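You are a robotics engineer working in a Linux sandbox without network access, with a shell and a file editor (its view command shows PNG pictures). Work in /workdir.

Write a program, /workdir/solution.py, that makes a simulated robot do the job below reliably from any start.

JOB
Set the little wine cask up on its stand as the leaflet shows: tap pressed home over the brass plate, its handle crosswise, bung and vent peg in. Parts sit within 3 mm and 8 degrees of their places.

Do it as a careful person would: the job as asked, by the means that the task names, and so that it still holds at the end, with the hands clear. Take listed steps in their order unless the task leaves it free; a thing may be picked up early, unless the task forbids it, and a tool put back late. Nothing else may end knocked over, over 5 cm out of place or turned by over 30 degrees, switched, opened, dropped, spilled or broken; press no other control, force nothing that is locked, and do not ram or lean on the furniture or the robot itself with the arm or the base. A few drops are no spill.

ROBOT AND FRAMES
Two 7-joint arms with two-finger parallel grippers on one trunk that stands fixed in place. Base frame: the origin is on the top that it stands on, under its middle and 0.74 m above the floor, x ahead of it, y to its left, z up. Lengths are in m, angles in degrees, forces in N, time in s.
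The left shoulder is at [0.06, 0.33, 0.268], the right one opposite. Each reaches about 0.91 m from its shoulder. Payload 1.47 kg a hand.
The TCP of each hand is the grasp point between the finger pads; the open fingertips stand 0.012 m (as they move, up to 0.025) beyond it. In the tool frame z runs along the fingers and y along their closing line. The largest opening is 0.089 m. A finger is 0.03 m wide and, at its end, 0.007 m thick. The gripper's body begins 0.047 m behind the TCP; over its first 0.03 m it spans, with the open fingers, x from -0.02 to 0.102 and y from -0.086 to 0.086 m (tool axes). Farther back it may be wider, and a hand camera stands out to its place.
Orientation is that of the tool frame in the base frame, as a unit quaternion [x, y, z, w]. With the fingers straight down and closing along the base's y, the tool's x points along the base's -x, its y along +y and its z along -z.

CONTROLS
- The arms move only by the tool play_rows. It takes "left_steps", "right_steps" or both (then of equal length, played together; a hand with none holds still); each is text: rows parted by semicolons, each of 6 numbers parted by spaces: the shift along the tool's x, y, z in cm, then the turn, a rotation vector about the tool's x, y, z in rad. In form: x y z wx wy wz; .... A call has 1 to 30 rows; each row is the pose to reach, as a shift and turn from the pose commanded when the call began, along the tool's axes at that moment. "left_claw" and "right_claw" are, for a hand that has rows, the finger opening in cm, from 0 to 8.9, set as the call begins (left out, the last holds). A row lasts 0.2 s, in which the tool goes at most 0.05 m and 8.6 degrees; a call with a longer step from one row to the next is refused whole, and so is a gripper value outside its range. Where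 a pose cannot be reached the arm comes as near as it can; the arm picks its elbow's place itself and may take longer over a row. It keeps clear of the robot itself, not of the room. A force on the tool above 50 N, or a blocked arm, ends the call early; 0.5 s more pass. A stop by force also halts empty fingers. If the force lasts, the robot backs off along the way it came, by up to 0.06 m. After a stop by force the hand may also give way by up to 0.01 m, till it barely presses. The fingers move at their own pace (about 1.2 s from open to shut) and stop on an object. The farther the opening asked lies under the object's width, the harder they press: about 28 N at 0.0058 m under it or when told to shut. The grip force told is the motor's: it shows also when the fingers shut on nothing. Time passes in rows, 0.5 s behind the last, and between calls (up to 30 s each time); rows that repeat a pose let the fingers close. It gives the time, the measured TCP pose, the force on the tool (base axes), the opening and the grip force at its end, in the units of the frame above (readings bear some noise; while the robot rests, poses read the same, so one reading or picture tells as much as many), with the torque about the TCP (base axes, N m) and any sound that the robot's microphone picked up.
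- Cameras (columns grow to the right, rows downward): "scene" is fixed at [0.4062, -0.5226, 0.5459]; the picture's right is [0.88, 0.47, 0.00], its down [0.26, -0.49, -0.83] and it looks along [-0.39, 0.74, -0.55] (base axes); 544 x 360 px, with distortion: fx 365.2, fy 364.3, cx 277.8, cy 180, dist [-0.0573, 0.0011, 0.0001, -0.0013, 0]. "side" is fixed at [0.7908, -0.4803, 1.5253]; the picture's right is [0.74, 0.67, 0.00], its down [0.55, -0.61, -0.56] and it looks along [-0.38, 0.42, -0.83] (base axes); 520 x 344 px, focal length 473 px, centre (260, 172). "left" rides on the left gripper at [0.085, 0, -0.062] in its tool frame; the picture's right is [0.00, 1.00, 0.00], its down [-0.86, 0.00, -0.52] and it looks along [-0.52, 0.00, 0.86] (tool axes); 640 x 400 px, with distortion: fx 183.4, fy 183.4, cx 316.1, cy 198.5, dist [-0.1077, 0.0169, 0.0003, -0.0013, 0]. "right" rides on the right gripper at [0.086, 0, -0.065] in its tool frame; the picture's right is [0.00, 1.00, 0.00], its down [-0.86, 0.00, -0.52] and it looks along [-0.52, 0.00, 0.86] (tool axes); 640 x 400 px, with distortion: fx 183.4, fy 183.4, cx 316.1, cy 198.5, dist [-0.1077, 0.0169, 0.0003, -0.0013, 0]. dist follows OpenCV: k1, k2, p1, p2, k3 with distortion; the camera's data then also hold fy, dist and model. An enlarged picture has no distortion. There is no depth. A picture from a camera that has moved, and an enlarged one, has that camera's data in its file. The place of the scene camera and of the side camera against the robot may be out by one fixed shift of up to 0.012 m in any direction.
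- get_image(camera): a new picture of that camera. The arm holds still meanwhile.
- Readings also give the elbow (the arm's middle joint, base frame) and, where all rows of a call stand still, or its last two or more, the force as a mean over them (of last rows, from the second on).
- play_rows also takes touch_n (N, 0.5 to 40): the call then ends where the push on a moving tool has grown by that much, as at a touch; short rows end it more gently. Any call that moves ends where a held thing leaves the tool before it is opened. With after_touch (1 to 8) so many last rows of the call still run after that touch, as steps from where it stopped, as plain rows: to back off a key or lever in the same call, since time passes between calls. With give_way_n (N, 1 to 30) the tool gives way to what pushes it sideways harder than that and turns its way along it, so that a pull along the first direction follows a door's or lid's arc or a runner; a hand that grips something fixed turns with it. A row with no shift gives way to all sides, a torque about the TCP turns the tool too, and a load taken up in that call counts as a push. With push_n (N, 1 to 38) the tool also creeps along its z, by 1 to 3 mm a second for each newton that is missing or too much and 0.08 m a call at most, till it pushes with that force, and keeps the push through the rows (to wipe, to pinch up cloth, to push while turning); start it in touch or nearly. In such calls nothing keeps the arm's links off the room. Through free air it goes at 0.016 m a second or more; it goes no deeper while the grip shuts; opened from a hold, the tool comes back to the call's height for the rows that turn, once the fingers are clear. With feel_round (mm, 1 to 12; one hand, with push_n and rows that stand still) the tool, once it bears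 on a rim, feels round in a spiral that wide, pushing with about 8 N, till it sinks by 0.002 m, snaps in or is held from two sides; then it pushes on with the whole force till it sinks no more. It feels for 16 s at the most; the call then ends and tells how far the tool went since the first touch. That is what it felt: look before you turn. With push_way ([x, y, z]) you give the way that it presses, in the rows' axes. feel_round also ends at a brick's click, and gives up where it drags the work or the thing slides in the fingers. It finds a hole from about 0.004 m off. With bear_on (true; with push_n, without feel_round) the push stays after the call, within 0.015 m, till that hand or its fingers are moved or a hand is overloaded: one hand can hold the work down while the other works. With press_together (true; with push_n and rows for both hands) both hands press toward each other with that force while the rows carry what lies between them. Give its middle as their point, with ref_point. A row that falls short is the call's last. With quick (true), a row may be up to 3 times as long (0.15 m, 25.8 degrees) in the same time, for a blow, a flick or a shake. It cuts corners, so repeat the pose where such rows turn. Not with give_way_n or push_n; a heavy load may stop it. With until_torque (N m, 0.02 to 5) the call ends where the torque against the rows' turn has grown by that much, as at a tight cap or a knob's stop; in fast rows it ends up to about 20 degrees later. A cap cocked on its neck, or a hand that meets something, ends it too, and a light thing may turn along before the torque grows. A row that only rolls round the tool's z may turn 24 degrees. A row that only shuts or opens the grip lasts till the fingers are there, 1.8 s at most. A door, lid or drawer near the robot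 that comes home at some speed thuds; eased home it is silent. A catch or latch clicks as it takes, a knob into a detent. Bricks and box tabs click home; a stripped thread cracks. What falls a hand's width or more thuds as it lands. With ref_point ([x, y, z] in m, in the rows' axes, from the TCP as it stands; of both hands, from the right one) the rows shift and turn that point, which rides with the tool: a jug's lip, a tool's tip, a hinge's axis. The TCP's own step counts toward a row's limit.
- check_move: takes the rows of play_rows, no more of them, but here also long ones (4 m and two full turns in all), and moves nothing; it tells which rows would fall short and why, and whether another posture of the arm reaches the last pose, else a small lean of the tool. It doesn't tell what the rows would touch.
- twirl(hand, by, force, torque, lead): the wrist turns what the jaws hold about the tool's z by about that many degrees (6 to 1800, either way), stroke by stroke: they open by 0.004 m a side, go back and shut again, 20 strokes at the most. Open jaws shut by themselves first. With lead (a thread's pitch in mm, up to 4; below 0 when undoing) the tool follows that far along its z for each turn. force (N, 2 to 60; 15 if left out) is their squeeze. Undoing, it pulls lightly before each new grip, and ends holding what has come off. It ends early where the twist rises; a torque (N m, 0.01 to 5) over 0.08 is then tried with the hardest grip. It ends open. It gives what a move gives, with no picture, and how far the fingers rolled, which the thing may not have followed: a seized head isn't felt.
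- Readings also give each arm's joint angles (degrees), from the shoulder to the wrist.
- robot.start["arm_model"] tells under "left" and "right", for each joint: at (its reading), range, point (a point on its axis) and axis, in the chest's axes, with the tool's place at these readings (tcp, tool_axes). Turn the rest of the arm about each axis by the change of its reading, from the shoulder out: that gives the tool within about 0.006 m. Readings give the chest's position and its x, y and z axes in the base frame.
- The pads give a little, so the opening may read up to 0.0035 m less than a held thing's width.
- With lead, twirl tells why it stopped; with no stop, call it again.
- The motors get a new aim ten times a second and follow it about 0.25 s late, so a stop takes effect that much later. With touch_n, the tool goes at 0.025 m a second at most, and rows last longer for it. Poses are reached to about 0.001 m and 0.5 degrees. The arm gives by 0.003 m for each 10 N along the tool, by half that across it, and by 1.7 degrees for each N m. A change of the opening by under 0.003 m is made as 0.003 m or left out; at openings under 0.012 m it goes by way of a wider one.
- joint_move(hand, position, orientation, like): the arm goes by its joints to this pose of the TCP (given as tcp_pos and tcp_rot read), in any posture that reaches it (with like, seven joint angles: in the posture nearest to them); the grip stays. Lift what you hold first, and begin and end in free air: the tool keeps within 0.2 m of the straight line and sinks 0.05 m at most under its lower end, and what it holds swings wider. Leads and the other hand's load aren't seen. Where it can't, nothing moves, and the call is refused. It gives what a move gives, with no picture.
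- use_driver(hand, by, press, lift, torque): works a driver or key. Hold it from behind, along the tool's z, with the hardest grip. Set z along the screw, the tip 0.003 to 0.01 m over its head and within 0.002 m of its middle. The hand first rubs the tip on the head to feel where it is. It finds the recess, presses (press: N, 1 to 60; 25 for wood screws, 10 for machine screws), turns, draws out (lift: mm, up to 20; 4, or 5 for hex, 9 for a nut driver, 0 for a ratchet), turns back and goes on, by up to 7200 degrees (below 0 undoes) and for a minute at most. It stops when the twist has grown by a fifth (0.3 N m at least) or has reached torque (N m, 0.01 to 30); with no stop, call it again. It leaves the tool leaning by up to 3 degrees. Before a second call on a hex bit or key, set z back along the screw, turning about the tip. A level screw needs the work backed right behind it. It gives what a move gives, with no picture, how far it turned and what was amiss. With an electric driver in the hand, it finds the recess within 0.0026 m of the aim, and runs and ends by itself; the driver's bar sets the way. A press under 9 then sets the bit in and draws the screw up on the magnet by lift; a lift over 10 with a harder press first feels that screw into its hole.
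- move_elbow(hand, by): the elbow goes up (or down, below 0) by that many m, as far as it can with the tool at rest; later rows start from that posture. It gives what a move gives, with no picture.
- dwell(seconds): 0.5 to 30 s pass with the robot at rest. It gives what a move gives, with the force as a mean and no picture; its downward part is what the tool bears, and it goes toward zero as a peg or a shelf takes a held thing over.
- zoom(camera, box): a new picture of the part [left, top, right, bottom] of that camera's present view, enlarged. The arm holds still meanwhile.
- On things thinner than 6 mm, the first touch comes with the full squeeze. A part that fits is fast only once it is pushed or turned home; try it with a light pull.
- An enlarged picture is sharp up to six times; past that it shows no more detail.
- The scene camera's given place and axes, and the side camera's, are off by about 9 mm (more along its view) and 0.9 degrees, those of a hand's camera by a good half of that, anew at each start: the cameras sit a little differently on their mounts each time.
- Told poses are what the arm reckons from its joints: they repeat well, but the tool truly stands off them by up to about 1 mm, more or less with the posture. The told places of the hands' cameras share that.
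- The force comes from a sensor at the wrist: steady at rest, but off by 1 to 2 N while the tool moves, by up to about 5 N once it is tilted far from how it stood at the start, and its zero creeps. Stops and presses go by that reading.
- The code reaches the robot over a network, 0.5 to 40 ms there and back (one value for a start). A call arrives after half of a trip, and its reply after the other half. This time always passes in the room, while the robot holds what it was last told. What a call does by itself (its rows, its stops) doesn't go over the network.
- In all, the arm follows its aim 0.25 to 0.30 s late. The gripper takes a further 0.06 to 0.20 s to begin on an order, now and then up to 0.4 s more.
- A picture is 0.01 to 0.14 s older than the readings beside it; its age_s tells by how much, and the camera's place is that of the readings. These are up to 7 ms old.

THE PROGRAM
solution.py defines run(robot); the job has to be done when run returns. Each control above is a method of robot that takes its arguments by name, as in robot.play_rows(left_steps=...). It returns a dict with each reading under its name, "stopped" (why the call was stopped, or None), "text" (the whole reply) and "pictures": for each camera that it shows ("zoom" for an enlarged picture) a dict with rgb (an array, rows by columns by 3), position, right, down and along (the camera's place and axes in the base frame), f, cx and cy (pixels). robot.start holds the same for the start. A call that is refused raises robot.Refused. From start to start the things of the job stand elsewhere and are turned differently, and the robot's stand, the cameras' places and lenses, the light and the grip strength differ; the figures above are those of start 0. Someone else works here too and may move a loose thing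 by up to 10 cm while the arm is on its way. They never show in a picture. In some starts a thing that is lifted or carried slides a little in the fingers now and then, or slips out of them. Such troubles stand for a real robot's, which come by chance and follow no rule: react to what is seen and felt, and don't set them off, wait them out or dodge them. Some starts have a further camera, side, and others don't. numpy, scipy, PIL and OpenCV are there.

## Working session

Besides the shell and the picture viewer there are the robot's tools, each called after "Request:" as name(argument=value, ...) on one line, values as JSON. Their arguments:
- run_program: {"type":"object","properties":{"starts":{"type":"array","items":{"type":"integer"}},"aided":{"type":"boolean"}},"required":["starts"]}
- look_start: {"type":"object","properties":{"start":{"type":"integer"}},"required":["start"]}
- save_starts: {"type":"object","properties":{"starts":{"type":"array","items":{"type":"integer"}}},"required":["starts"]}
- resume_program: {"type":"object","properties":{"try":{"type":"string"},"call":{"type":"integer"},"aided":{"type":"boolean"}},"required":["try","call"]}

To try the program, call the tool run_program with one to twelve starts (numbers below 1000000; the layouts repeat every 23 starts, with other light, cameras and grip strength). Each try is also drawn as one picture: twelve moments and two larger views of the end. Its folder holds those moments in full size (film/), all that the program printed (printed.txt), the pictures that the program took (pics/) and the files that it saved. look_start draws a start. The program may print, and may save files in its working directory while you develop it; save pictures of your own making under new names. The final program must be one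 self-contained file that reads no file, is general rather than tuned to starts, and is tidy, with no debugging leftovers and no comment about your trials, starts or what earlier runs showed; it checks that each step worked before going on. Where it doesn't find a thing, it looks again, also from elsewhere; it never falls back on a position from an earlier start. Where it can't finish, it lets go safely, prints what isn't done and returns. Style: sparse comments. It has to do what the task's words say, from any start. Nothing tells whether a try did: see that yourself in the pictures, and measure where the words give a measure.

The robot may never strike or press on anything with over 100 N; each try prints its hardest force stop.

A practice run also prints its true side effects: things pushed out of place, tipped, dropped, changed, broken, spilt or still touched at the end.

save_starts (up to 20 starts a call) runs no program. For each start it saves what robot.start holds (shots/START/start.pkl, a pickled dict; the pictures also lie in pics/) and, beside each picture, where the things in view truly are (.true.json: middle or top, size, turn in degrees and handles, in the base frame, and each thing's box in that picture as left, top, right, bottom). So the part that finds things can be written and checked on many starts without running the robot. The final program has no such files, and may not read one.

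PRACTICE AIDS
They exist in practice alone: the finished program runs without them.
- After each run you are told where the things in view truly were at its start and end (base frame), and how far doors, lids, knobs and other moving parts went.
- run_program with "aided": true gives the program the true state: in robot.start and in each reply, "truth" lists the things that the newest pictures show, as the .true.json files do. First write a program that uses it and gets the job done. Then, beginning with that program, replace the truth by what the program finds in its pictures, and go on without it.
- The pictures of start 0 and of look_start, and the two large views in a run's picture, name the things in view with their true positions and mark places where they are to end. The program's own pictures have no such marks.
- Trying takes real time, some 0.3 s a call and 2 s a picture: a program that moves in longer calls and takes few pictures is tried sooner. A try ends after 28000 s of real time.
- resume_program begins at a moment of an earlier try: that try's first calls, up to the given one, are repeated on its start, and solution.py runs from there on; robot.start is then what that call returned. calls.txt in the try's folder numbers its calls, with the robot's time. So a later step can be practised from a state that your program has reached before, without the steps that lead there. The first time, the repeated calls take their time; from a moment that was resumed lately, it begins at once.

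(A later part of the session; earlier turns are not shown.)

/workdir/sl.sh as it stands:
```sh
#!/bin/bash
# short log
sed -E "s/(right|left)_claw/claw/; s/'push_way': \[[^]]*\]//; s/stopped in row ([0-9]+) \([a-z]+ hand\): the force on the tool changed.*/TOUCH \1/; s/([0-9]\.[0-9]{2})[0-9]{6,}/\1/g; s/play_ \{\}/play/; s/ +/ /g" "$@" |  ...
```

Request:
run_program(starts=[127,128,129,130,131,132,133,134,135,136,139,146])

```text
start 127: the program ran to its end; ended at 618 s after 411 calls; force stops 0; side effects: none; picture: runs/037_start127/film.png
truly, at the start (base frame, m): cask stand base middle [0.244, 0.121, 0.01], turned 72.0 degrees; cask saddle middle [0.21, -0.12, 0.034], turned 90.0 degrees; cask saddle middle [0.14, -0.12, 0.034], turned 90.0 degrees; notched rail middle [0.288, -0.086, 0.01], turned 96.0 degrees; little wine cask middle [0.06, 0.15, 0.07], turned 180.0 degrees; tap handle middle [0.225, 0.42, 0.02], turned -180.0 degrees; wooden bung middle [0.225, 0.475, 0.018], turned 90.0 degrees; vent peg middle [0.225, 0.525, 0.019], turned 90.0 degrees; brass tap middle [0.225, 0.345, 0.022], turned -180.0 degrees
truly, at the end (base frame, m): cask stand base middle [0.245, 0.12, 0.01], turned 72.0 degrees; cask saddle middle [0.249, 0.135, 0.039], turned 161.0 degrees; cask saddle middle [0.224, 0.059, 0.039], turned 161.0 degrees; notched rail middle [0.236, 0.097, 0.037], turned 72.0 degrees; little wine cask middle [0.237, 0.097, 0.116], turned 162.0 degrees; tap handle middle [0.267, 0.188, 0.098], turned 162.0 degrees; wooden bung middle [0.237, 0.097, 0.155], turned 71.0 degrees; vent peg middle [0.237, 0.097, 0.169], turned 72.0 degrees; brass tap middle [0.26, 0.17, 0.075], turned 162.0 degrees
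rail in the saddles: the fingers did not close square on the rail

start 128: the program ran to its end; ended at 495 s after 364 calls; force stops 0; side effects: none; picture: runs/037_start128/film.png
truly, at the start (base frame, m): cask stand base middle [0.225, 0.113, 0.01], turned 75.0 degrees; cask saddle middle [0.21, -0.12, 0.034], turned 90.0 degrees; cask saddle middle [0.14, -0.12, 0.034], turned 90.0 degrees; notched rail middle [0.255, -0.114, 0.01], turned 104.0 degrees; little wine cask middle [0.06, 0.15, 0.07], turned 180.0 degrees; tap handle middle [0.225, 0.42, 0.02], turned -180.0 degrees; wooden bung middle [0.225, 0.475, 0.018], turned 90.0 degrees; vent peg middle [0.225, 0.525, 0.019], turned 90.0 degrees; brass tap middle [0.225, 0.345, 0.022], turned -180.0 degrees
truly, at the end (base frame, m): cask stand base middle [0.225, 0.113, 0.01], turned 75.0 degrees; cask saddle middle [0.228, 0.128, 0.039], turned 165.0 degrees; cask saddle middle [0.208, 0.05, 0.039], turned 165.0 degrees; notched rail middle [0.218, 0.089, 0.037], turned 75.0 degrees; little wine cask middle [0.218, 0.089, 0.116], turned 166.0 degrees; tap handle middle [0.243, 0.183, 0.098], turned 165.0 degrees; wooden bung middle [0.218, 0.089, 0.155], turned 75.0 degrees; vent peg middle [0.217, 0.09, 0.169], turned 76.0 degrees; brass tap middle [0.237, 0.163, 0.075], turned 166.0 degrees

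start 129: the program ran to its end; ended at 511 s after 373 calls; force stops 0; side effects: none; picture: runs/037_start129/film.png
truly, at the start (base frame, m): cask stand base middle [0.168, 0.109, 0.01], turned 78.0 degrees; cask saddle middle [0.16, -0.12, 0.034], turned 90.0 degrees; cask saddle middle [0.09, -0.12, 0.034], turned 90.0 degrees; notched rail middle [0.242, -0.092, 0.01], turned 110.0 degrees; little wine cask middle [0.01, 0.15, 0.07], turned 180.0 degrees; tap handle middle [0.175, 0.42, 0.02], turned -180.0 degrees; wooden bung middle [0.175, 0.475, 0.018], turned 90.0 degrees; vent peg middle [0.175, 0.525, 0.019], turned 90.0 degrees; brass tap middle [0.175, 0.345, 0.022], turned -180.0 degrees
truly, at the end (base frame, m): cask stand base middle [0.168, 0.109, 0.01], turned 78.0 degrees; cask saddle middle [0.17, 0.124, 0.039], turned 168.0 degrees; cask saddle middle [0.154, 0.045, 0.039], turned 168.0 degrees; notched rail middle [0.162, 0.085, 0.037], turned 78.0 degrees; little wine cask middle [0.162, 0.085, 0.116], turned 168.0 degrees; tap handle middle [0.182, 0.179, 0.098], turned 168.0 degrees; wooden bung middle [0.162, 0.085, 0.155], turned 78.0 degrees; vent peg middle [0.162, 0.085, 0.169], turned 80.0 degrees; brass tap middle [0.178, 0.159, 0.075], turned 168.0 degrees

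start 130: the program ran to its end; ended at 537 s after 385 calls; force stops 0; side effects: none; picture: runs/037_start130/film.png
truly, at the start (base frame, m): cask stand base middle [0.212, 0.127, 0.01], turned 88.0 degrees; cask saddle middle [0.16, -0.12, 0.034], turned 90.0 degrees; cask saddle middle [0.09, -0.12, 0.034], turned 90.0 degrees; notched rail middle [0.29, -0.13, 0.01], turned 95.0 degrees; little wine cask middle [0.01, 0.15, 0.07], turned 180.0 degrees; tap handle middle [0.175, 0.42, 0.02], turned -180.0 degrees; wooden bung middle [0.175, 0.475, 0.018], turned 90.0 degrees; vent peg middle [0.175, 0.525, 0.019], turned 90.0 degrees; brass tap middle [0.175, 0.345, 0.022], turned -180.0 degrees
truly, at the end (base frame, m): cask stand base middle [0.203, 0.127, 0.01], turned 89.0 degrees; cask saddle middle [0.203, 0.143, 0.039], turned 179.0 degrees; cask saddle middle [0.202, 0.062, 0.039], turned 179.0 degrees; notched rail middle [0.203, 0.102, 0.037], turned 89.0 degrees; little wine cask middle [0.202, 0.102, 0.116], turned 179.0 degrees; tap handle middle [0.204, 0.198, 0.098], turned 179.0 degrees; wooden bung middle [0.202, 0.102, 0.155], turned 90.0 degrees; vent peg middle [0.202, 0.102, 0.168], turned 89.0 degrees; brass tap middle [0.204, 0.178, 0.075], turned 179.0 degrees
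rear saddle in its slot: the saddle does not sit right

start 131: the program ran to its end; ended at 499 s after 373 calls; force stops 0; side effects: none; picture: runs/037_start131/film.png
truly, at the start (base frame, m): cask stand base middle [0.205, 0.171, 0.01], turned 84.0 degrees; cask saddle middle [0.16, -0.12, 0.034], turned 90.0 degrees; cask saddle middle [0.09, -0.12, 0.034], turned 90.0 degrees; notched rail middle [0.245, -0.026, 0.01], turned 114.0 degrees; little wine cask middle [0.01, 0.15, 0.07], turned 180.0 degrees; tap handle middle [0.175, 0.42, 0.02], turned -180.0 degrees; wooden bung middle [0.175, 0.475, 0.018], turned 90.0 degrees; vent peg middle [0.175, 0.525, 0.019], turned 90.0 degrees; brass tap middle [0.175, 0.345, 0.022], turned -180.0 degrees
truly, at the end (base frame, m): cask stand base middle [0.205, 0.171, 0.01], turned 84.0 degrees; cask saddle middle [0.206, 0.187, 0.039], turned 174.0 degrees; cask saddle middle [0.198, 0.106, 0.039], turned 174.0 degrees; notched rail middle [0.202, 0.147, 0.037], turned 84.0 degrees; little wine cask middle [0.202, 0.147, 0.115], turned 174.0 degrees; tap handle middle [0.212, 0.243, 0.098], turned 174.0 degrees; wooden bung middle [0.202, 0.147, 0.155], turned 84.0 degrees; vent peg middle [0.202, 0.147, 0.169], turned 85.0 degrees; brass tap middle [0.209, 0.223, 0.075], turned 174.0 degrees

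start 132: the program ran to its end; ended at 1101 s after 446 calls; force stops 0; side effects: none; picture: runs/037_start132/film.png
truly, at the start (base frame, m): cask stand base middle [0.253, 0.151, 0.01], turned 75.0 degrees; cask saddle middle [0.21, -0.12, 0.034], turned 90.0 degrees; cask saddle middle [0.14, -0.12, 0.034], turned 90.0 degrees; notched rail middle [0.306, -0.094, 0.01], turned 108.0 degrees; little wine cask middle [0.06, 0.15, 0.07], turned -180.0 degrees; tap handle middle [0.225, 0.42, 0.02], turned -180.0 degrees; wooden bung middle [0.225, 0.475, 0.018], turned 90.0 degrees; vent peg middle [0.225, 0.525, 0.019], turned 90.0 degrees; brass tap middle [0.225, 0.345, 0.022], turned -180.0 degrees
truly, at the end (base frame, m): cask stand base middle [0.244, 0.155, 0.01], turned 75.0 degrees; cask saddle middle [0.249, 0.17, 0.039], turned 165.0 degrees; cask saddle middle [0.14, -0.12, 0.034], turned 90.0 degrees; notched rail middle [0.306, -0.094, 0.01], turned 108.0 degrees; little wine cask middle [0.06, 0.15, 0.07], turned -180.0 degrees; tap handle middle [0.225, 0.42, 0.02], turned -180.0 degrees; wooden bung middle [0.225, 0.475, 0.018], turned 90.0 degrees; vent peg middle [0.225, 0.525, 0.019], turned 90.0 degrees; brass tap middle [0.225, 0.345, 0.022], turned -180.0 degrees
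front saddle in its slot: the saddle does not sit right
front saddle in its slot: the saddle did not go in
front saddle in its slot: the saddle has fallen and was not found
front saddle in its slot: the saddle has fallen and was not found
Not done: front saddle in its slot; rear saddle in its slot; rail in the saddles; room at the tap's end; cask on the saddles; a second look over the bench; tap pressed home; cask in the middle; handle in the tap; bung in; vent peg in; last look at the handle; last look at the cask

start 133: the program ran to its end; ended at 559 s after 401 calls; force stops 0; side effects: none; picture: runs/037_start133/film.png
truly, at the start (base frame, m): cask stand base middle [0.257, 0.161, 0.01], turned 107.0 degrees; cask saddle middle [0.21, -0.12, 0.034], turned 90.0 degrees; cask saddle middle [0.14, -0.12, 0.034], turned 90.0 degrees; notched rail middle [0.328, -0.159, 0.01], turned 86.0 degrees; little wine cask middle [0.06, 0.15, 0.07], turned 180.0 degrees; tap handle middle [0.225, 0.42, 0.02], turned -180.0 degrees; wooden bung middle [0.225, 0.475, 0.018], turned 90.0 degrees; vent peg middle [0.225, 0.525, 0.019], turned 90.0 degrees; brass tap middle [0.225, 0.345, 0.022], turned -180.0 degrees
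truly, at the end (base frame, m): cask stand base middle [0.256, 0.161, 0.01], turned 107.0 degrees; cask saddle middle [0.251, 0.176, 0.039], turned -163.0 degrees; cask saddle middle [0.275, 0.099, 0.039], turned -163.0 degrees; notched rail middle [0.263, 0.137, 0.037], turned 107.0 degrees; little wine cask middle [0.264, 0.136, 0.115], turned -163.0 degrees; tap handle middle [0.235, 0.228, 0.097], turned -162.0 degrees; wooden bung middle [0.264, 0.136, 0.155], turned 108.0 degrees; vent peg middle [0.264, 0.137, 0.168], turned 106.0 degrees; brass tap middle [0.241, 0.209, 0.074], turned -163.0 degrees

start 134: the program ran to its end; ended at 577 s after 390 calls; force stops 0; side effects: none; picture: runs/037_start134/film.png
truly, at the start (base frame, m): cask stand base middle [0.204, 0.174, 0.01], turned 92.0 degrees; cask saddle middle [0.21, -0.12, 0.034], turned 90.0 degrees; cask saddle middle [0.14, -0.12, 0.034], turned 90.0 degrees; notched rail middle [0.271, -0.17, 0.01], turned 85.0 degrees; little wine cask middle [0.06, 0.15, 0.07], turned -180.0 degrees; tap handle middle [0.225, 0.42, 0.02], turned -180.0 degrees; wooden bung middle [0.225, 0.475, 0.018], turned 90.0 degrees; vent peg middle [0.225, 0.525, 0.019], turned 90.0 degrees; brass tap middle [0.225, 0.345, 0.022], turned -180.0 degrees
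truly, at the end (base frame, m): cask stand base middle [0.202, 0.174, 0.01], turned 92.0 degrees; cask saddle middle [0.202, 0.189, 0.039], turned -178.0 degrees; cask saddle middle [0.204, 0.109, 0.039], turned -178.0 degrees; notched rail middle [0.203, 0.149, 0.037], turned 92.0 degrees; little wine cask middle [0.203, 0.149, 0.115], turned -178.0 degrees; tap handle middle [0.2, 0.244, 0.098], turned -178.0 degrees; wooden bung middle [0.203, 0.149, 0.155], turned 62.0 degrees; vent peg middle [0.203, 0.15, 0.168], turned 93.0 degrees; brass tap middle [0.2, 0.224, 0.075], turned -178.0 degrees
bung in: the bung left the fingers

start 135: the program ran to its end; ended at 514 s after 383 calls; force stops 0; side effects: none; picture: runs/037_start135/film.png
truly, at the start (base frame, m): cask stand base middle [0.204, 0.129, 0.01], turned 79.0 degrees; cask saddle middle [0.16, -0.12, 0.034], turned 90.0 degrees; cask saddle middle [0.09, -0.12, 0.034], turned 90.0 degrees; notched rail middle [0.241, -0.158, 0.01], turned 80.0 degrees; little wine cask middle [0.01, 0.15, 0.07], turned 180.0 degrees; tap handle middle [0.175, 0.42, 0.02], turned -180.0 degrees; wooden bung middle [0.175, 0.475, 0.018], turned 90.0 degrees; vent peg middle [0.175, 0.525, 0.019], turned 90.0 degrees; brass tap middle [0.175, 0.345, 0.022], turned -180.0 degrees
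truly, at the end (base frame, m): cask stand base middle [0.204, 0.129, 0.01], turned 79.0 degrees; cask saddle middle [0.207, 0.144, 0.039], turned 169.0 degrees; cask saddle middle [0.193, 0.065, 0.039], turned 169.0 degrees; notched rail middle [0.2, 0.104, 0.037], turned 80.0 degrees; little wine cask middle [0.199, 0.103, 0.115], turned 170.0 degrees; tap handle middle [0.217, 0.197, 0.097], turned 170.0 degrees; wooden bung middle [0.2, 0.103, 0.155], turned 80.0 degrees; vent peg middle [0.2, 0.103, 0.168], turned 79.0 degrees; brass tap middle [0.213, 0.177, 0.074], turned 170.0 degrees

start 136: the program ran to its end; ended at 554 s after 397 calls; force stops 0; side effects: none; picture: runs/037_start136/film.png
truly, at the start (base frame, m): cask stand base middle [0.213, 0.174, 0.01], turned 103.0 degrees; cask saddle middle [0.16, -0.12, 0.034], turned 90.0 degrees; cask saddle middle [0.09, -0.12, 0.034], turned 90.0 degrees; notched rail middle [0.24, -0.049, 0.01], turned 102.0 degrees; little wine cask middle [0.01, 0.15, 0.07], turned 180.0 degrees; tap handle middle [0.175, 0.42, 0.02], turned -180.0 degrees; wooden bung middle [0.175, 0.475, 0.018], turned 90.0 degrees; vent peg middle [0.175, 0.525, 0.019], turned 90.0 degrees; brass tap middle [0.175, 0.345, 0.022], turned -180.0 degrees
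truly, at the end (base frame, m): cask stand base middle [0.219, 0.174, 0.01], turned 101.0 degrees; cask saddle middle [0.215, 0.189, 0.039], turned -169.0 degrees; cask saddle middle [0.231, 0.11, 0.039], turned -169.0 degrees; notched rail middle [0.223, 0.15, 0.037], turned 101.0 degrees; little wine cask middle [0.223, 0.149, 0.115], turned -169.0 degrees; tap handle middle [0.204, 0.243, 0.097], turned -169.0 degrees; wooden bung middle [0.223, 0.149, 0.155], turned 101.0 degrees; vent peg middle [0.223, 0.149, 0.168], turned 101.0 degrees; brass tap middle [0.209, 0.223, 0.074], turned -169.0 degrees

start 139: the program ran to its end; ended at 933 s after 596 calls; force stops 0; side effects: none; picture: runs/037_start139/film.png
truly, at the start (base frame, m): cask stand base middle [0.199, 0.127, 0.01], turned 115.0 degrees; cask saddle middle [0.16, -0.12, 0.034], turned 90.0 degrees; cask saddle middle [0.09, -0.12, 0.034], turned 90.0 degrees; notched rail middle [0.242, -0.106, 0.01], turned 80.0 degrees; little wine cask middle [0.01, 0.15, 0.07], turned -180.0 degrees; tap handle middle [0.175, 0.42, 0.02], turned -180.0 degrees; wooden bung middle [0.175, 0.475, 0.018], turned 90.0 degrees; vent peg middle [0.175, 0.525, 0.019], turned 90.0 degrees; brass tap middle [0.175, 0.345, 0.022], turned -180.0 degrees
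truly, at the end (base frame, m): cask stand base middle [0.21, 0.128, 0.01], turned 111.0 degrees; cask saddle middle [0.204, 0.142, 0.039], turned -158.0 degrees; cask saddle middle [0.233, 0.067, 0.039], turned -159.0 degrees; notched rail middle [0.219, 0.104, 0.037], turned 111.0 degrees; little wine cask middle [0.22, 0.1, 0.115], turned -158.0 degrees; tap handle middle [0.186, 0.189, 0.096], turned -158.0 degrees; wooden bung middle [0.22, 0.101, 0.155], turned 111.0 degrees; vent peg middle [0.22, 0.101, 0.168], turned 138.0 degrees; brass tap middle [0.192, 0.17, 0.073], turned -158.0 degrees
front saddle in its slot: the saddle left the fingers
rail in the saddles: the fingers did not close square on the rail
rail in the saddles: the rail does not sit right

start 146: the program ran to its end; ended at 516 s after 388 calls; force stops 0; side effects: none; picture: runs/037_start146/film.png
truly, at the start (base frame, m): cask stand base middle [0.184, 0.103, 0.01], turned 110.0 degrees; cask saddle middle [0.16, -0.12, 0.034], turned 90.0 degrees; cask saddle middle [0.09, -0.12, 0.034], turned 90.0 degrees; notched rail middle [0.224, -0.117, 0.01], turned 63.0 degrees; little wine cask middle [0.01, 0.15, 0.07], turned 180.0 degrees; tap handle middle [0.175, 0.42, 0.02], turned -180.0 degrees; wooden bung middle [0.175, 0.475, 0.018], turned 90.0 degrees; vent peg middle [0.175, 0.525, 0.019], turned 90.0 degrees; brass tap middle [0.175, 0.345, 0.022], turned -180.0 degrees
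truly, at the end (base frame, m): cask stand base middle [0.195, 0.104, 0.01], turned 106.0 degrees; cask saddle middle [0.191, 0.118, 0.039], turned -164.0 degrees; cask saddle middle [0.213, 0.041, 0.039], turned -164.0 degrees; notched rail middle [0.202, 0.08, 0.037], turned 106.0 degrees; little wine cask middle [0.202, 0.079, 0.116], turned -164.0 degrees; tap handle middle [0.175, 0.172, 0.098], turned -164.0 degrees; wooden bung middle [0.202, 0.079, 0.155], turned 106.0 degrees; vent peg middle [0.202, 0.079, 0.169], turned 106.0 degrees; brass tap middle [0.181, 0.152, 0.075], turned -164.0 degrees
```

```bash
cd /workdir && awk '/>> set_on_base saddle/{f=1} f' runs/037_start132/log.txt | ./sl.sh | grep -vE "joint" | sed -E 's/ M \[[^]]*\]//; s/x-axis \[[^]]*\] //' | cut -c1-150 | head -60; echo; grep -E "mount|see.* base" runs/037_start132/log.txt | head -5 | cut -c1-150
```

```text
>> set_on_base saddle #62
>> take saddle #62
 #63 t=92.6 r play_ {'claw': 3.2} (329.8 -150.1 250.3 | yaw 0.23 tilt 179.89) F [ 0.3 -0.3 -0.1] op 32.0/0N 
 see v065 saddle (210.4 -119.6 -0.1 | yaw -90.54 tilt 0.13) m 0.75 moved [-0.40 0.63 0.01 | 0.03 -0.04 -0.12] fit37
 #66 t=96.8 r play (209.9 -120.0 76.3 | yaw -90.34 tilt 167.90) F [0.5 0.2 0.4] op 32.0/0N 
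 #67 t=99.1 r play_ {'touch_n': 5} (210.4 -119.3 42.2 | yaw -90.33 tilt 167.98) F [ 0.2 -0.4 0.9] op 32.0/0N TOUCH 7
 #68 t=100.8 r play_ {'claw': 0} (210.4 -119.1 42.5 | yaw -90.33 tilt 167.98) F [0.4 0.7 1.2] op 12.0/28N 
 #69 t=103.2 r play_ {'touch_n': 15} (210.5 -119.8 67.3 | yaw -90.33 tilt 167.98) F [ 0.2 -0.3 -0.2] op 12.0/28N 
 #70 t=104.5 r play (210.1 -119.7 130.1 | yaw -90.33 tilt 167.98) F [ 0.4 0.1 -0.8] op 12.0/28N 
 #72 t=107.4 r play (256.2 165.3 97.0 | yaw -14.10 tilt 167.98) F [ 0.4 0.2 -0.2] op 12.0/27N 
 see v073 held saddle (256.8 165.0 53.5 | yaw -14.33 tilt 0.69) m 0.91 moved [0.15 -0.18 -0.90 | 0.04 -0.64 -0.25] fit38
 see v074 base (252.1 151.3 -0.5 | yaw 74.82 tilt 0.07) m 0.63 moved [0.11 1.00 -0.46 | -0.00 -0.07 -1.11] fit42
>> lower saddle #74
 #75 t=110.3 r play_ {'touch_n': 5} (256.0 165.6 66.2 | yaw -14.89 tilt 168.66) F [ 0.1 -0.2 -0.1] op 12.0/28N 
 #76 t=112.2 r play_ {'touch_n': 3} (256.2 165.8 59.5 | yaw -14.89 tilt 168.66) F [ 0. -0.5 0.2] op 12.0/28N TOUCH 7
 see v077 held saddle (256.5 165.6 16.6 | yaw -15.31 tilt 0.05) m 0.90 moved [0.19 0.08 0.63 | 0.01 0.04 -0.17] fit43
 #78 t=125.8 r play_ {'push_n': 10, 'feel_round': 2, } (246.8 170.0 46.9 | yaw -14.10 tilt 169.04) F [-3.6 -0.3 7.6] op 12.0/28N 
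 see v079 held saddle (246.9 170.0 4.0 | yaw -14.64 tilt 0.45) m 0.87 moved [0.08 0.03 0.07 | 0.01 -0.80 -0.17] fit44
 #80 t=127.1 r play (246.9 169.8 46.9 | yaw -14.45 tilt 168.91) F [-1.3 1.4 3.4] op 12.0/27N 
 #81 t=128.2 r play (246.9 169.8 46.9 | yaw -14.45 tilt 168.91) F [-1.4 1.5 3.2] op 12.0/28N 
 #82 t=129.3 r play (246.9 169.8 46.9 | yaw -14.44 tilt 168.89) F [-1. 0.4 3.8] op 12.0/28N 
 #83 t=130.4 r play (246.9 169.8 46.9 | yaw -14.55 tilt 168.78) F [-1.1 2.1 2.2] op 12.0/28N 
 #84 t=131.9 r play_ {'claw': 3.2} (248.5 168.4 46.6 | yaw -14.55 tilt 168.78) F [ 0.9 -0.3 2.5] op 32.3/0N 
 #85 t=133.3 r play (248.1 169.0 116.3 | yaw -14.56 tilt 168.91) F [ 0.3 -0.2 0.4] op 32.3/0N 
 see v086 base (243.6 156.0 -0.7 | yaw 74.82 tilt 0.49) m 0.74 moved [2.30 9.46 -0.28 | -0.31 -0.30 -0.00] fit45
 see v087 saddle (241.8 171.4 7.0 | yaw -14.88 tilt 4.73) m 0.72 moved [3.92 -2.01 3.12 | -0.24 5.67 0.23] fit47
!! set_on_base the saddle does not sit right
== after set_on_base saddle #87 saddle [-5.72 -0.55 2.66 | -0.22 5.04 0.28]
>> set_on_base saddle #87
>> take saddle #87
 #88 t=134.8 r play (249.4 169.5 118.2 | yaw -14.85 tilt 172.72) F [0.3 0. 0.1] op 32.3/0N 
 see v089 saddle (241.5 171.6 7.2 | yaw -14.82 tilt 4.40) m 0.75 moved [-0.36 0.08 0.18 | -0.02 -0.33 0.06] fit49
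 #90 t=135.9 r play (247.4 169.3 82.6 | yaw -15.01 tilt 172.29) F [ 0.5 -0.2 0.3] op 32.3/0N 
 #91 t=137.8 r play_ {'touch_n': 5} (244.9 171.1 49.4 | yaw -15.01 tilt 172.29) F [0.6 0. 0.5] op 32.3/0N 
 #92 t=139.4 r play_ {'claw': 0} (244.8 170.9 49.2 | yaw -14.85 tilt 172.72) F [-0.1 -0.3 0.4] op 12.0/29N 
 #93 t=141.7 r play_ {'touch_n': 15} (245.0 171.2 75.4 | yaw -14.98 tilt 172.71) F [ 0.3 -0.1 -0.3] op 12.0/28N 
 see v095 held saddle (247.6 169.7 54.1 | yaw -15.60 tilt 0.55) m 0.61 moved [0.72 -0.15 0.39 | -0.17 -0.32 -0.15] fit50
 see v096 base (243.4 155.9 -0.8 | yaw 74.78 tilt 0.57) m 0.81 moved [-0.18 0.18 -0.08 | -0.03 -0.08 -0.04] fit54
>> lower saddle #96
 #97 t=145.1 r play_ {'touch_n': 5} (246.6 170.4 63.5 | yaw -15.00 tilt 168.15) F [ 0.2 -0.3 0.1] op 12.0/28N 
 #98 t=146.2 r play_ {'touch_n': 3} (246.5 170.3 63.3 | yaw -15.00 tilt 168.15) F [-0.1 -0.4 0.3] op 12.0/28N TOUCH 3
 see v099 held saddle (248.0 170.2 21.5 | yaw -15.11 tilt 1.07) m 0.63 moved [0.73 -0.23 -0.03 | -0.16 -0.47 -0.13] fit55
 #100 t=163.5 r play_ {'push_n': 10, 'feel_round': 2, } (245.7 170.4 61.6 | yaw -15.94 tilt 167.93) F [-0.9 -1.9 10.7] op 12.0/28N 
 see v101 held saddle (247.7 170.1 19.5 | yaw -16.14 tilt 2.42) m 0.61 moved [0.46 -0.08 -0.32 | -0.10 -1.20 -0.11] fit56
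 #102 t=180.4 r play_ {'push_n': 10, 'feel_round': 2, } (246.2 170.7 60.8 | yaw -14.98 tilt 167.80) F [ 0.3 -1.4 8.2] op 12.0/28N 
 see v103 held saddle (248.7 170.2 18.8 | yaw -15.32 tilt 3.89) m 0.62 moved [0.37 0.12 0.11 | 0.02 -1.37 -0.07] fit57
 #104 t=182.1 r play (246.5 168.8 76.0 | yaw -14.34 tilt 171.74) F [ 0.1 -0.1 -0.1] op 12.0/28N 
!! lower the saddle did not go in
!! set_on_base the saddle did not go in
== after set_on_base saddle #104
>> put_back #104
 #106 t=186.5 r play_ {'touch_n': 4} (244.7 170.5 61.9 | yaw -14.73 tilt 172.36) F [ 0.1 -0.9 0.4] op 12.0/28N TOUCH 14
 #107 t=187.8 r play_ {'claw': 3.2} (244.5 170.4 62.9 | yaw -14.73 tilt 172.36) F [0.2 0. 0.8] op 32.3/0N 
 #108 t=189.7 r play (244.9 170.1 112.4 | yaw -14.63 tilt 172.86) F [0.1 0.2 0.2] op 32.3/0N 
>> set_up saddle #108
>> find saddle #108
 #109 t=191.2 r play_ {'claw': 6.0} (244.9 170.1 112.4 | yaw -14.63 tilt 172.86) F [0.2 0. 0.3] op 60.5/0N 
 #110 t=193.2 r play (245.9 170.4 240.6 | yaw -14.63 tilt 172.86) F [0.2 0.2 0.5] op 60.5/0N 
 #112 t=195.5 r play (214.1 170.8 193.7 | yaw 0.11 tilt 180.00) F [0. 0. 0.5] op 60.5/0N 
 #114 t=196.6 r play (214.1 170.3 239.7 | yaw 0.11 tilt 179.89) F [ 0.4 -0.1 -0.2] op 60.5/0N 

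  mount [2.13 2.69 -8.28 | 0.24 0.13 0.07] (252.7 150.5 0.0 | yaw 74.52 tilt 0.00) misfit 0.23
  mount [5.13 -0.70 -8.38 | 0.63 -0.12 -0.07] (253.1 150.9 0.0 | yaw 75.93 tilt 0.00) misfit 0.31
  see v074 base (252.1 151.3 -0.5 | yaw 74.82 tilt 0.07) m 0.63 moved [0.11 1.00 -0.46 | -0.00 -0.07 -1.11] fit42
  see v086 base (243.6 156.0 -0.7 | yaw 74.82 tilt 0.49) m 0.74 moved [2.30 9.46 -0.28 | -0.31 -0.30 -0.00] fit45
  see v096 base (243.4 155.9 -0.8 | yaw 74.78 tilt 0.57) m 0.81 moved [-0.18 0.18 -0.08 | -0.03 -0.08 -0.04] fit54
```

```bash
cd /workdir && awk '/>> set_on_base saddle/{f++} f==2' runs/037_start130/log.txt | ./sl.sh | grep -vE "joint" | sed -E 's/ M \[[^]]*\]//; s/x-axis \[[^]]*\] //' | cut -c1-150 | head -32; echo; awk '/>> set_on_base cask/{f=1} f' runs/037_start139/log.txt | grep -E "see v.* (base|cask|held cask) |^== after|^>> (centre|take cask)" | cut -c1-140
```

```text
>> set_on_base saddle #84
>> take saddle #84
 #86 t=130.4 r play (89.4 -120.8 112.2 | yaw -89.34 tilt 167.98) F [ 0. -0.2 0.1] op 32.5/0N 
 see v087 saddle (89.4 -119.8 0.0 | yaw -89.35 tilt 0.07) m 0.88 moved [-1.12 -0.14 -0.01 | -0.01 -0.03 0.08] fit46
 #88 t=131.7 r play (89.0 -121.1 77.0 | yaw -89.17 tilt 167.90) F [ 0.2 -0.2 0.3] op 32.5/0N 
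 #89 t=134.2 r play_ {'touch_n': 5} (89.4 -120.3 42.5 | yaw -89.18 tilt 168.06) F [ 0. -0.3 0.2] op 32.5/0N TOUCH 8
 #90 t=135.7 r play_ {'claw': 0} (89.6 -120.1 42.8 | yaw -89.27 tilt 168.07) F [1. 0. 1.4] op 12.0/28N 
 #91 t=138.1 r play_ {'touch_n': 15} (89.6 -120.1 67.5 | yaw -89.26 tilt 168.15) F [ 0.4 0. -0.2] op 12.0/28N 
 #92 t=139.5 r play (88.9 -119.9 136.1 | yaw -89.33 tilt 168.06) F [-0.2 0.2 -0.3] op 12.0/28N 
 #94 t=142.8 r play (211.5 61.5 97.8 | yaw -0.83 tilt 167.94) F [ 0.1 0.5 -0.1] op 12.0/28N 
 see v095 held saddle (211.3 60.8 54.4 | yaw -0.44 tilt 0.56) m 0.94 moved [0.07 -0.86 -0.60 | 0.29 -0.12 0.35] fit47
 see v096 base (211.4 126.4 -0.3 | yaw 88.99 tilt 0.09) m 0.82 moved [-0.11 1.17 -0.22 | 0.00 0.14 -0.01] fit51
>> lower saddle #96
 #97 t=145.3 r play_ {'touch_n': 5} (210.6 62.5 65.7 | yaw -1.34 tilt 168.04) F [-0.2 0.1 -0.5] op 12.0/28N 
 #98 t=147.2 r play_ {'touch_n': 3} (210.5 62.4 59.6 | yaw -1.34 tilt 168.04) F [-0.1 -0.5 -0.6] op 12.0/28N TOUCH 6
 see v099 held saddle (210.4 61.5 16.1 | yaw -0.88 tilt 0.37) m 0.94 moved [0.16 0.29 -0.07 | -0.09 -0.10 0.20] fit52
 #100 t=154.9 r play_ {'push_n': 10, 'feel_round': 2, } (201.6 63.6 47.6 | yaw -0.47 tilt 168.29) F [-3.8 3.5 3.4] op 12.0/28N 
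 see v101 held saddle (201.3 62.8 4.5 | yaw 0.02 tilt 0.16) m 0.93 moved [-0.00 -0.24 0.37 | -0.09 0.01 -0.07] fit53
 #102 t=156.2 r play (201.6 63.7 47.5 | yaw -0.45 tilt 168.29) F [-4. -0.7 9.6] op 12.0/28N 
 #103 t=157.4 r play (201.6 63.5 47.6 | yaw -0.47 tilt 168.29) F [-1.6 3.1 3.1] op 12.0/28N 
 #104 t=158.6 r play (201.6 63.5 47.6 | yaw -0.58 tilt 168.18) F [-0.7 2.9 0.8] op 12.0/28N 
 #105 t=159.9 r play_ {'claw': 3.2} (201.9 61.3 47.4 | yaw -0.55 tilt 167.94) F [-0.2 -0.9 2.7] op 32.5/0N 
 #106 t=161.3 r play (201.5 62.1 116.3 | yaw -0.41 tilt 168.28) F [-0.2 0.1 -0.6] op 32.5/0N 
 see v107 base (208.2 127.8 -0.1 | yaw 89.60 tilt 0.04) m 0.62 moved [1.35 3.22 0.23 | 0.01 -0.06 0.61] fit54
 see v108 saddle (201.5 61.9 4.6 | yaw -0.82 tilt 0.15) m 0.89 moved [2.63 -2.13 -0.06 | -0.33 0.25 -1.33] fit55
!! set_on_base the saddle does not sit right
== after set_on_base saddle #108 saddle [-6.17 -0.94 -0.33 | -0.08 0.16 -0.41]

>> take cask #305
  see v308 cask (10.4 149.6 57.6 | yaw 90.19 tilt 0.11) m 0.87 moved [-0.31 -0.24 -0.26 | -0.02 -0.01 0.02] fit189
  see v316 held cask (220.4 100.8 144.5 | yaw 111.23 tilt 1.53) m 0.91 moved [-0.23 -0.00 0.26 | -0.16 -0.01 0.02] fit190
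  see v317 base (210.7 126.5 2.0 | yaw 111.56 tilt 1.50) m 0.76 moved [-1.15 0.85 -0.01 | -0.00 0.01 0.46] fit194
  see v320 held cask (220.2 100.3 105.2 | yaw 111.70 tilt 1.47) m 0.90 moved [0.18 -0.00 0.01 | -0.04 -0.04 -0.01] fit195
  see v327 base (210.6 126.3 1.9 | yaw 111.55 tilt 1.49) m 0.81 moved [-0.14 0.17 -0.02 | 0.00 0.00 -0.01] fit196
  see v328 cask (219.7 101.5 103.7 | yaw 111.77 tilt 1.09) m 0.88 moved [1.42 -0.37 -1.69 | 0.30 2.22 0.12] fit197
== after set_on_base cask #328 cask [1.09 -0.34 -1.63 | -0.12 2.26 0.25]
== after note_bench  #339 saddle [-0.23 0.16 -2.90 | -1.16 0.15 0.15] saddle [-1.07 -0.27 -1.49 | -1.43 0.88 -0.04] rail [0.46 0.20 -1.76 | 
  see v341 cask (219.9 101.6 103.8 | yaw 111.74 tilt 1.06) m 0.87 moved [-0.06 -0.27 0.07 | -0.04 -0.07 -0.04] fit198
  see v342 base (210.6 126.4 1.9 | yaw 111.53 tilt 1.49) m 0.77 moved [0.10 -0.13 -0.01 | -0.00 0.00 -0.03] fit199
  see v352 cask head (219.5 100.8 103.7 | yaw 111.71 tilt 1.08) m 0.88 moved [-0.53 0.72 -0.06 | 0.02 0.04 -0.02] fit200
  see v395 cask head (220.1 99.6 103.7 | yaw 111.69 tilt 1.09) m 0.73 moved [-1.31 -0.14 -0.08 | 0.00 0.02 -0.03] fit230
== after set_tap  #397 saddle [-0.23 0.16 -2.90 | -1.16 0.15 0.15] saddle [-1.07 -0.27 -1.49 | -1.43 0.88 -0.04] rail [0.46 0.20 -1.76 | 0.1
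>> centre_cask  #397
  see v403 cask (220.3 100.1 104.0 | yaw 111.81 tilt 1.17) m 0.88 moved [0.31 -0.39 0.31 | 0.36 0.27 0.13] fit232
  see v404 base (210.0 126.5 2.0 | yaw 111.55 tilt 1.49) m 0.77 moved [0.33 0.54 0.01 | 0.00 -0.00 0.02] fit233
== after centre_cask  #405 saddle [-0.23 0.16 -2.90 | -1.16 0.15 0.15] saddle [-1.07 -0.27 -1.49 | -1.43 0.88 -0.04] rail [0.46 0.20 -1.76 |
  see v409 cask head (219.6 99.4 104.3 | yaw 111.37 tilt 1.64) m 0.85 moved [-0.39 0.92 0.30 | 0.00 0.49 -0.44] fit234
== after set_handle  #441 saddle [-0.23 0.16 -2.90 | -1.16 0.15 0.15] saddle [-1.07 -0.27 -1.49 | -1.43 0.88 -0.04] rail [0.46 0.20 -1.76 | 
  see v444 cask (220.9 99.0 104.0 | yaw 111.17 tilt 1.76) m 0.85 moved [-0.77 -1.08 -0.27 | 0.21 0.15 -0.20] fit244
  see v490 cask (221.0 99.3 103.5 | yaw 111.13 tilt 1.89) m 0.84 moved [0.28 -0.14 -0.48 | 0.07 0.13 -0.03] fit258
== after set_plug bung #543 bung [0.40 0.36 0.87 | -0.03 0.32 0.00]
  see v545 cask (220.6 99.1 104.1 | yaw 111.06 tilt 1.83) m 0.82 moved [-0.10 0.40 0.56 | 0.07 -0.06 -0.07] fit272
== after set_plug vent peg #586 vent peg [-0.07 -0.01 -0.44 | -0.01 0.03 0.00]
== after set_handle  #589 saddle [-0.23 0.16 -2.90 | -1.16 0.15 0.15] saddle [-1.07 -0.27 -1.49 | -1.43 0.88 -0.04] rail [0.46 0.20 -1.76 | 
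>> centre_cask  #589
  see v594 cask (221.0 99.3 103.8 | yaw 111.82 tilt 1.46) m 0.87 moved [-0.01 -0.41 -0.24 | -0.33 -0.39 0.76] fit283
  see v595 base (210.7 126.2 1.9 | yaw 111.57 tilt 1.49) m 0.74 moved [-0.58 -0.45 -0.01 | -0.00 0.00 0.02] fit284
== after centre_cask  #596 saddle [-0.23 0.16 -2.90 | -1.16 0.15 0.15] saddle [-1.07 -0.27 -1.49 | -1.43 0.88 -0.04] rail [0.46 0.20 -1.76 |
```

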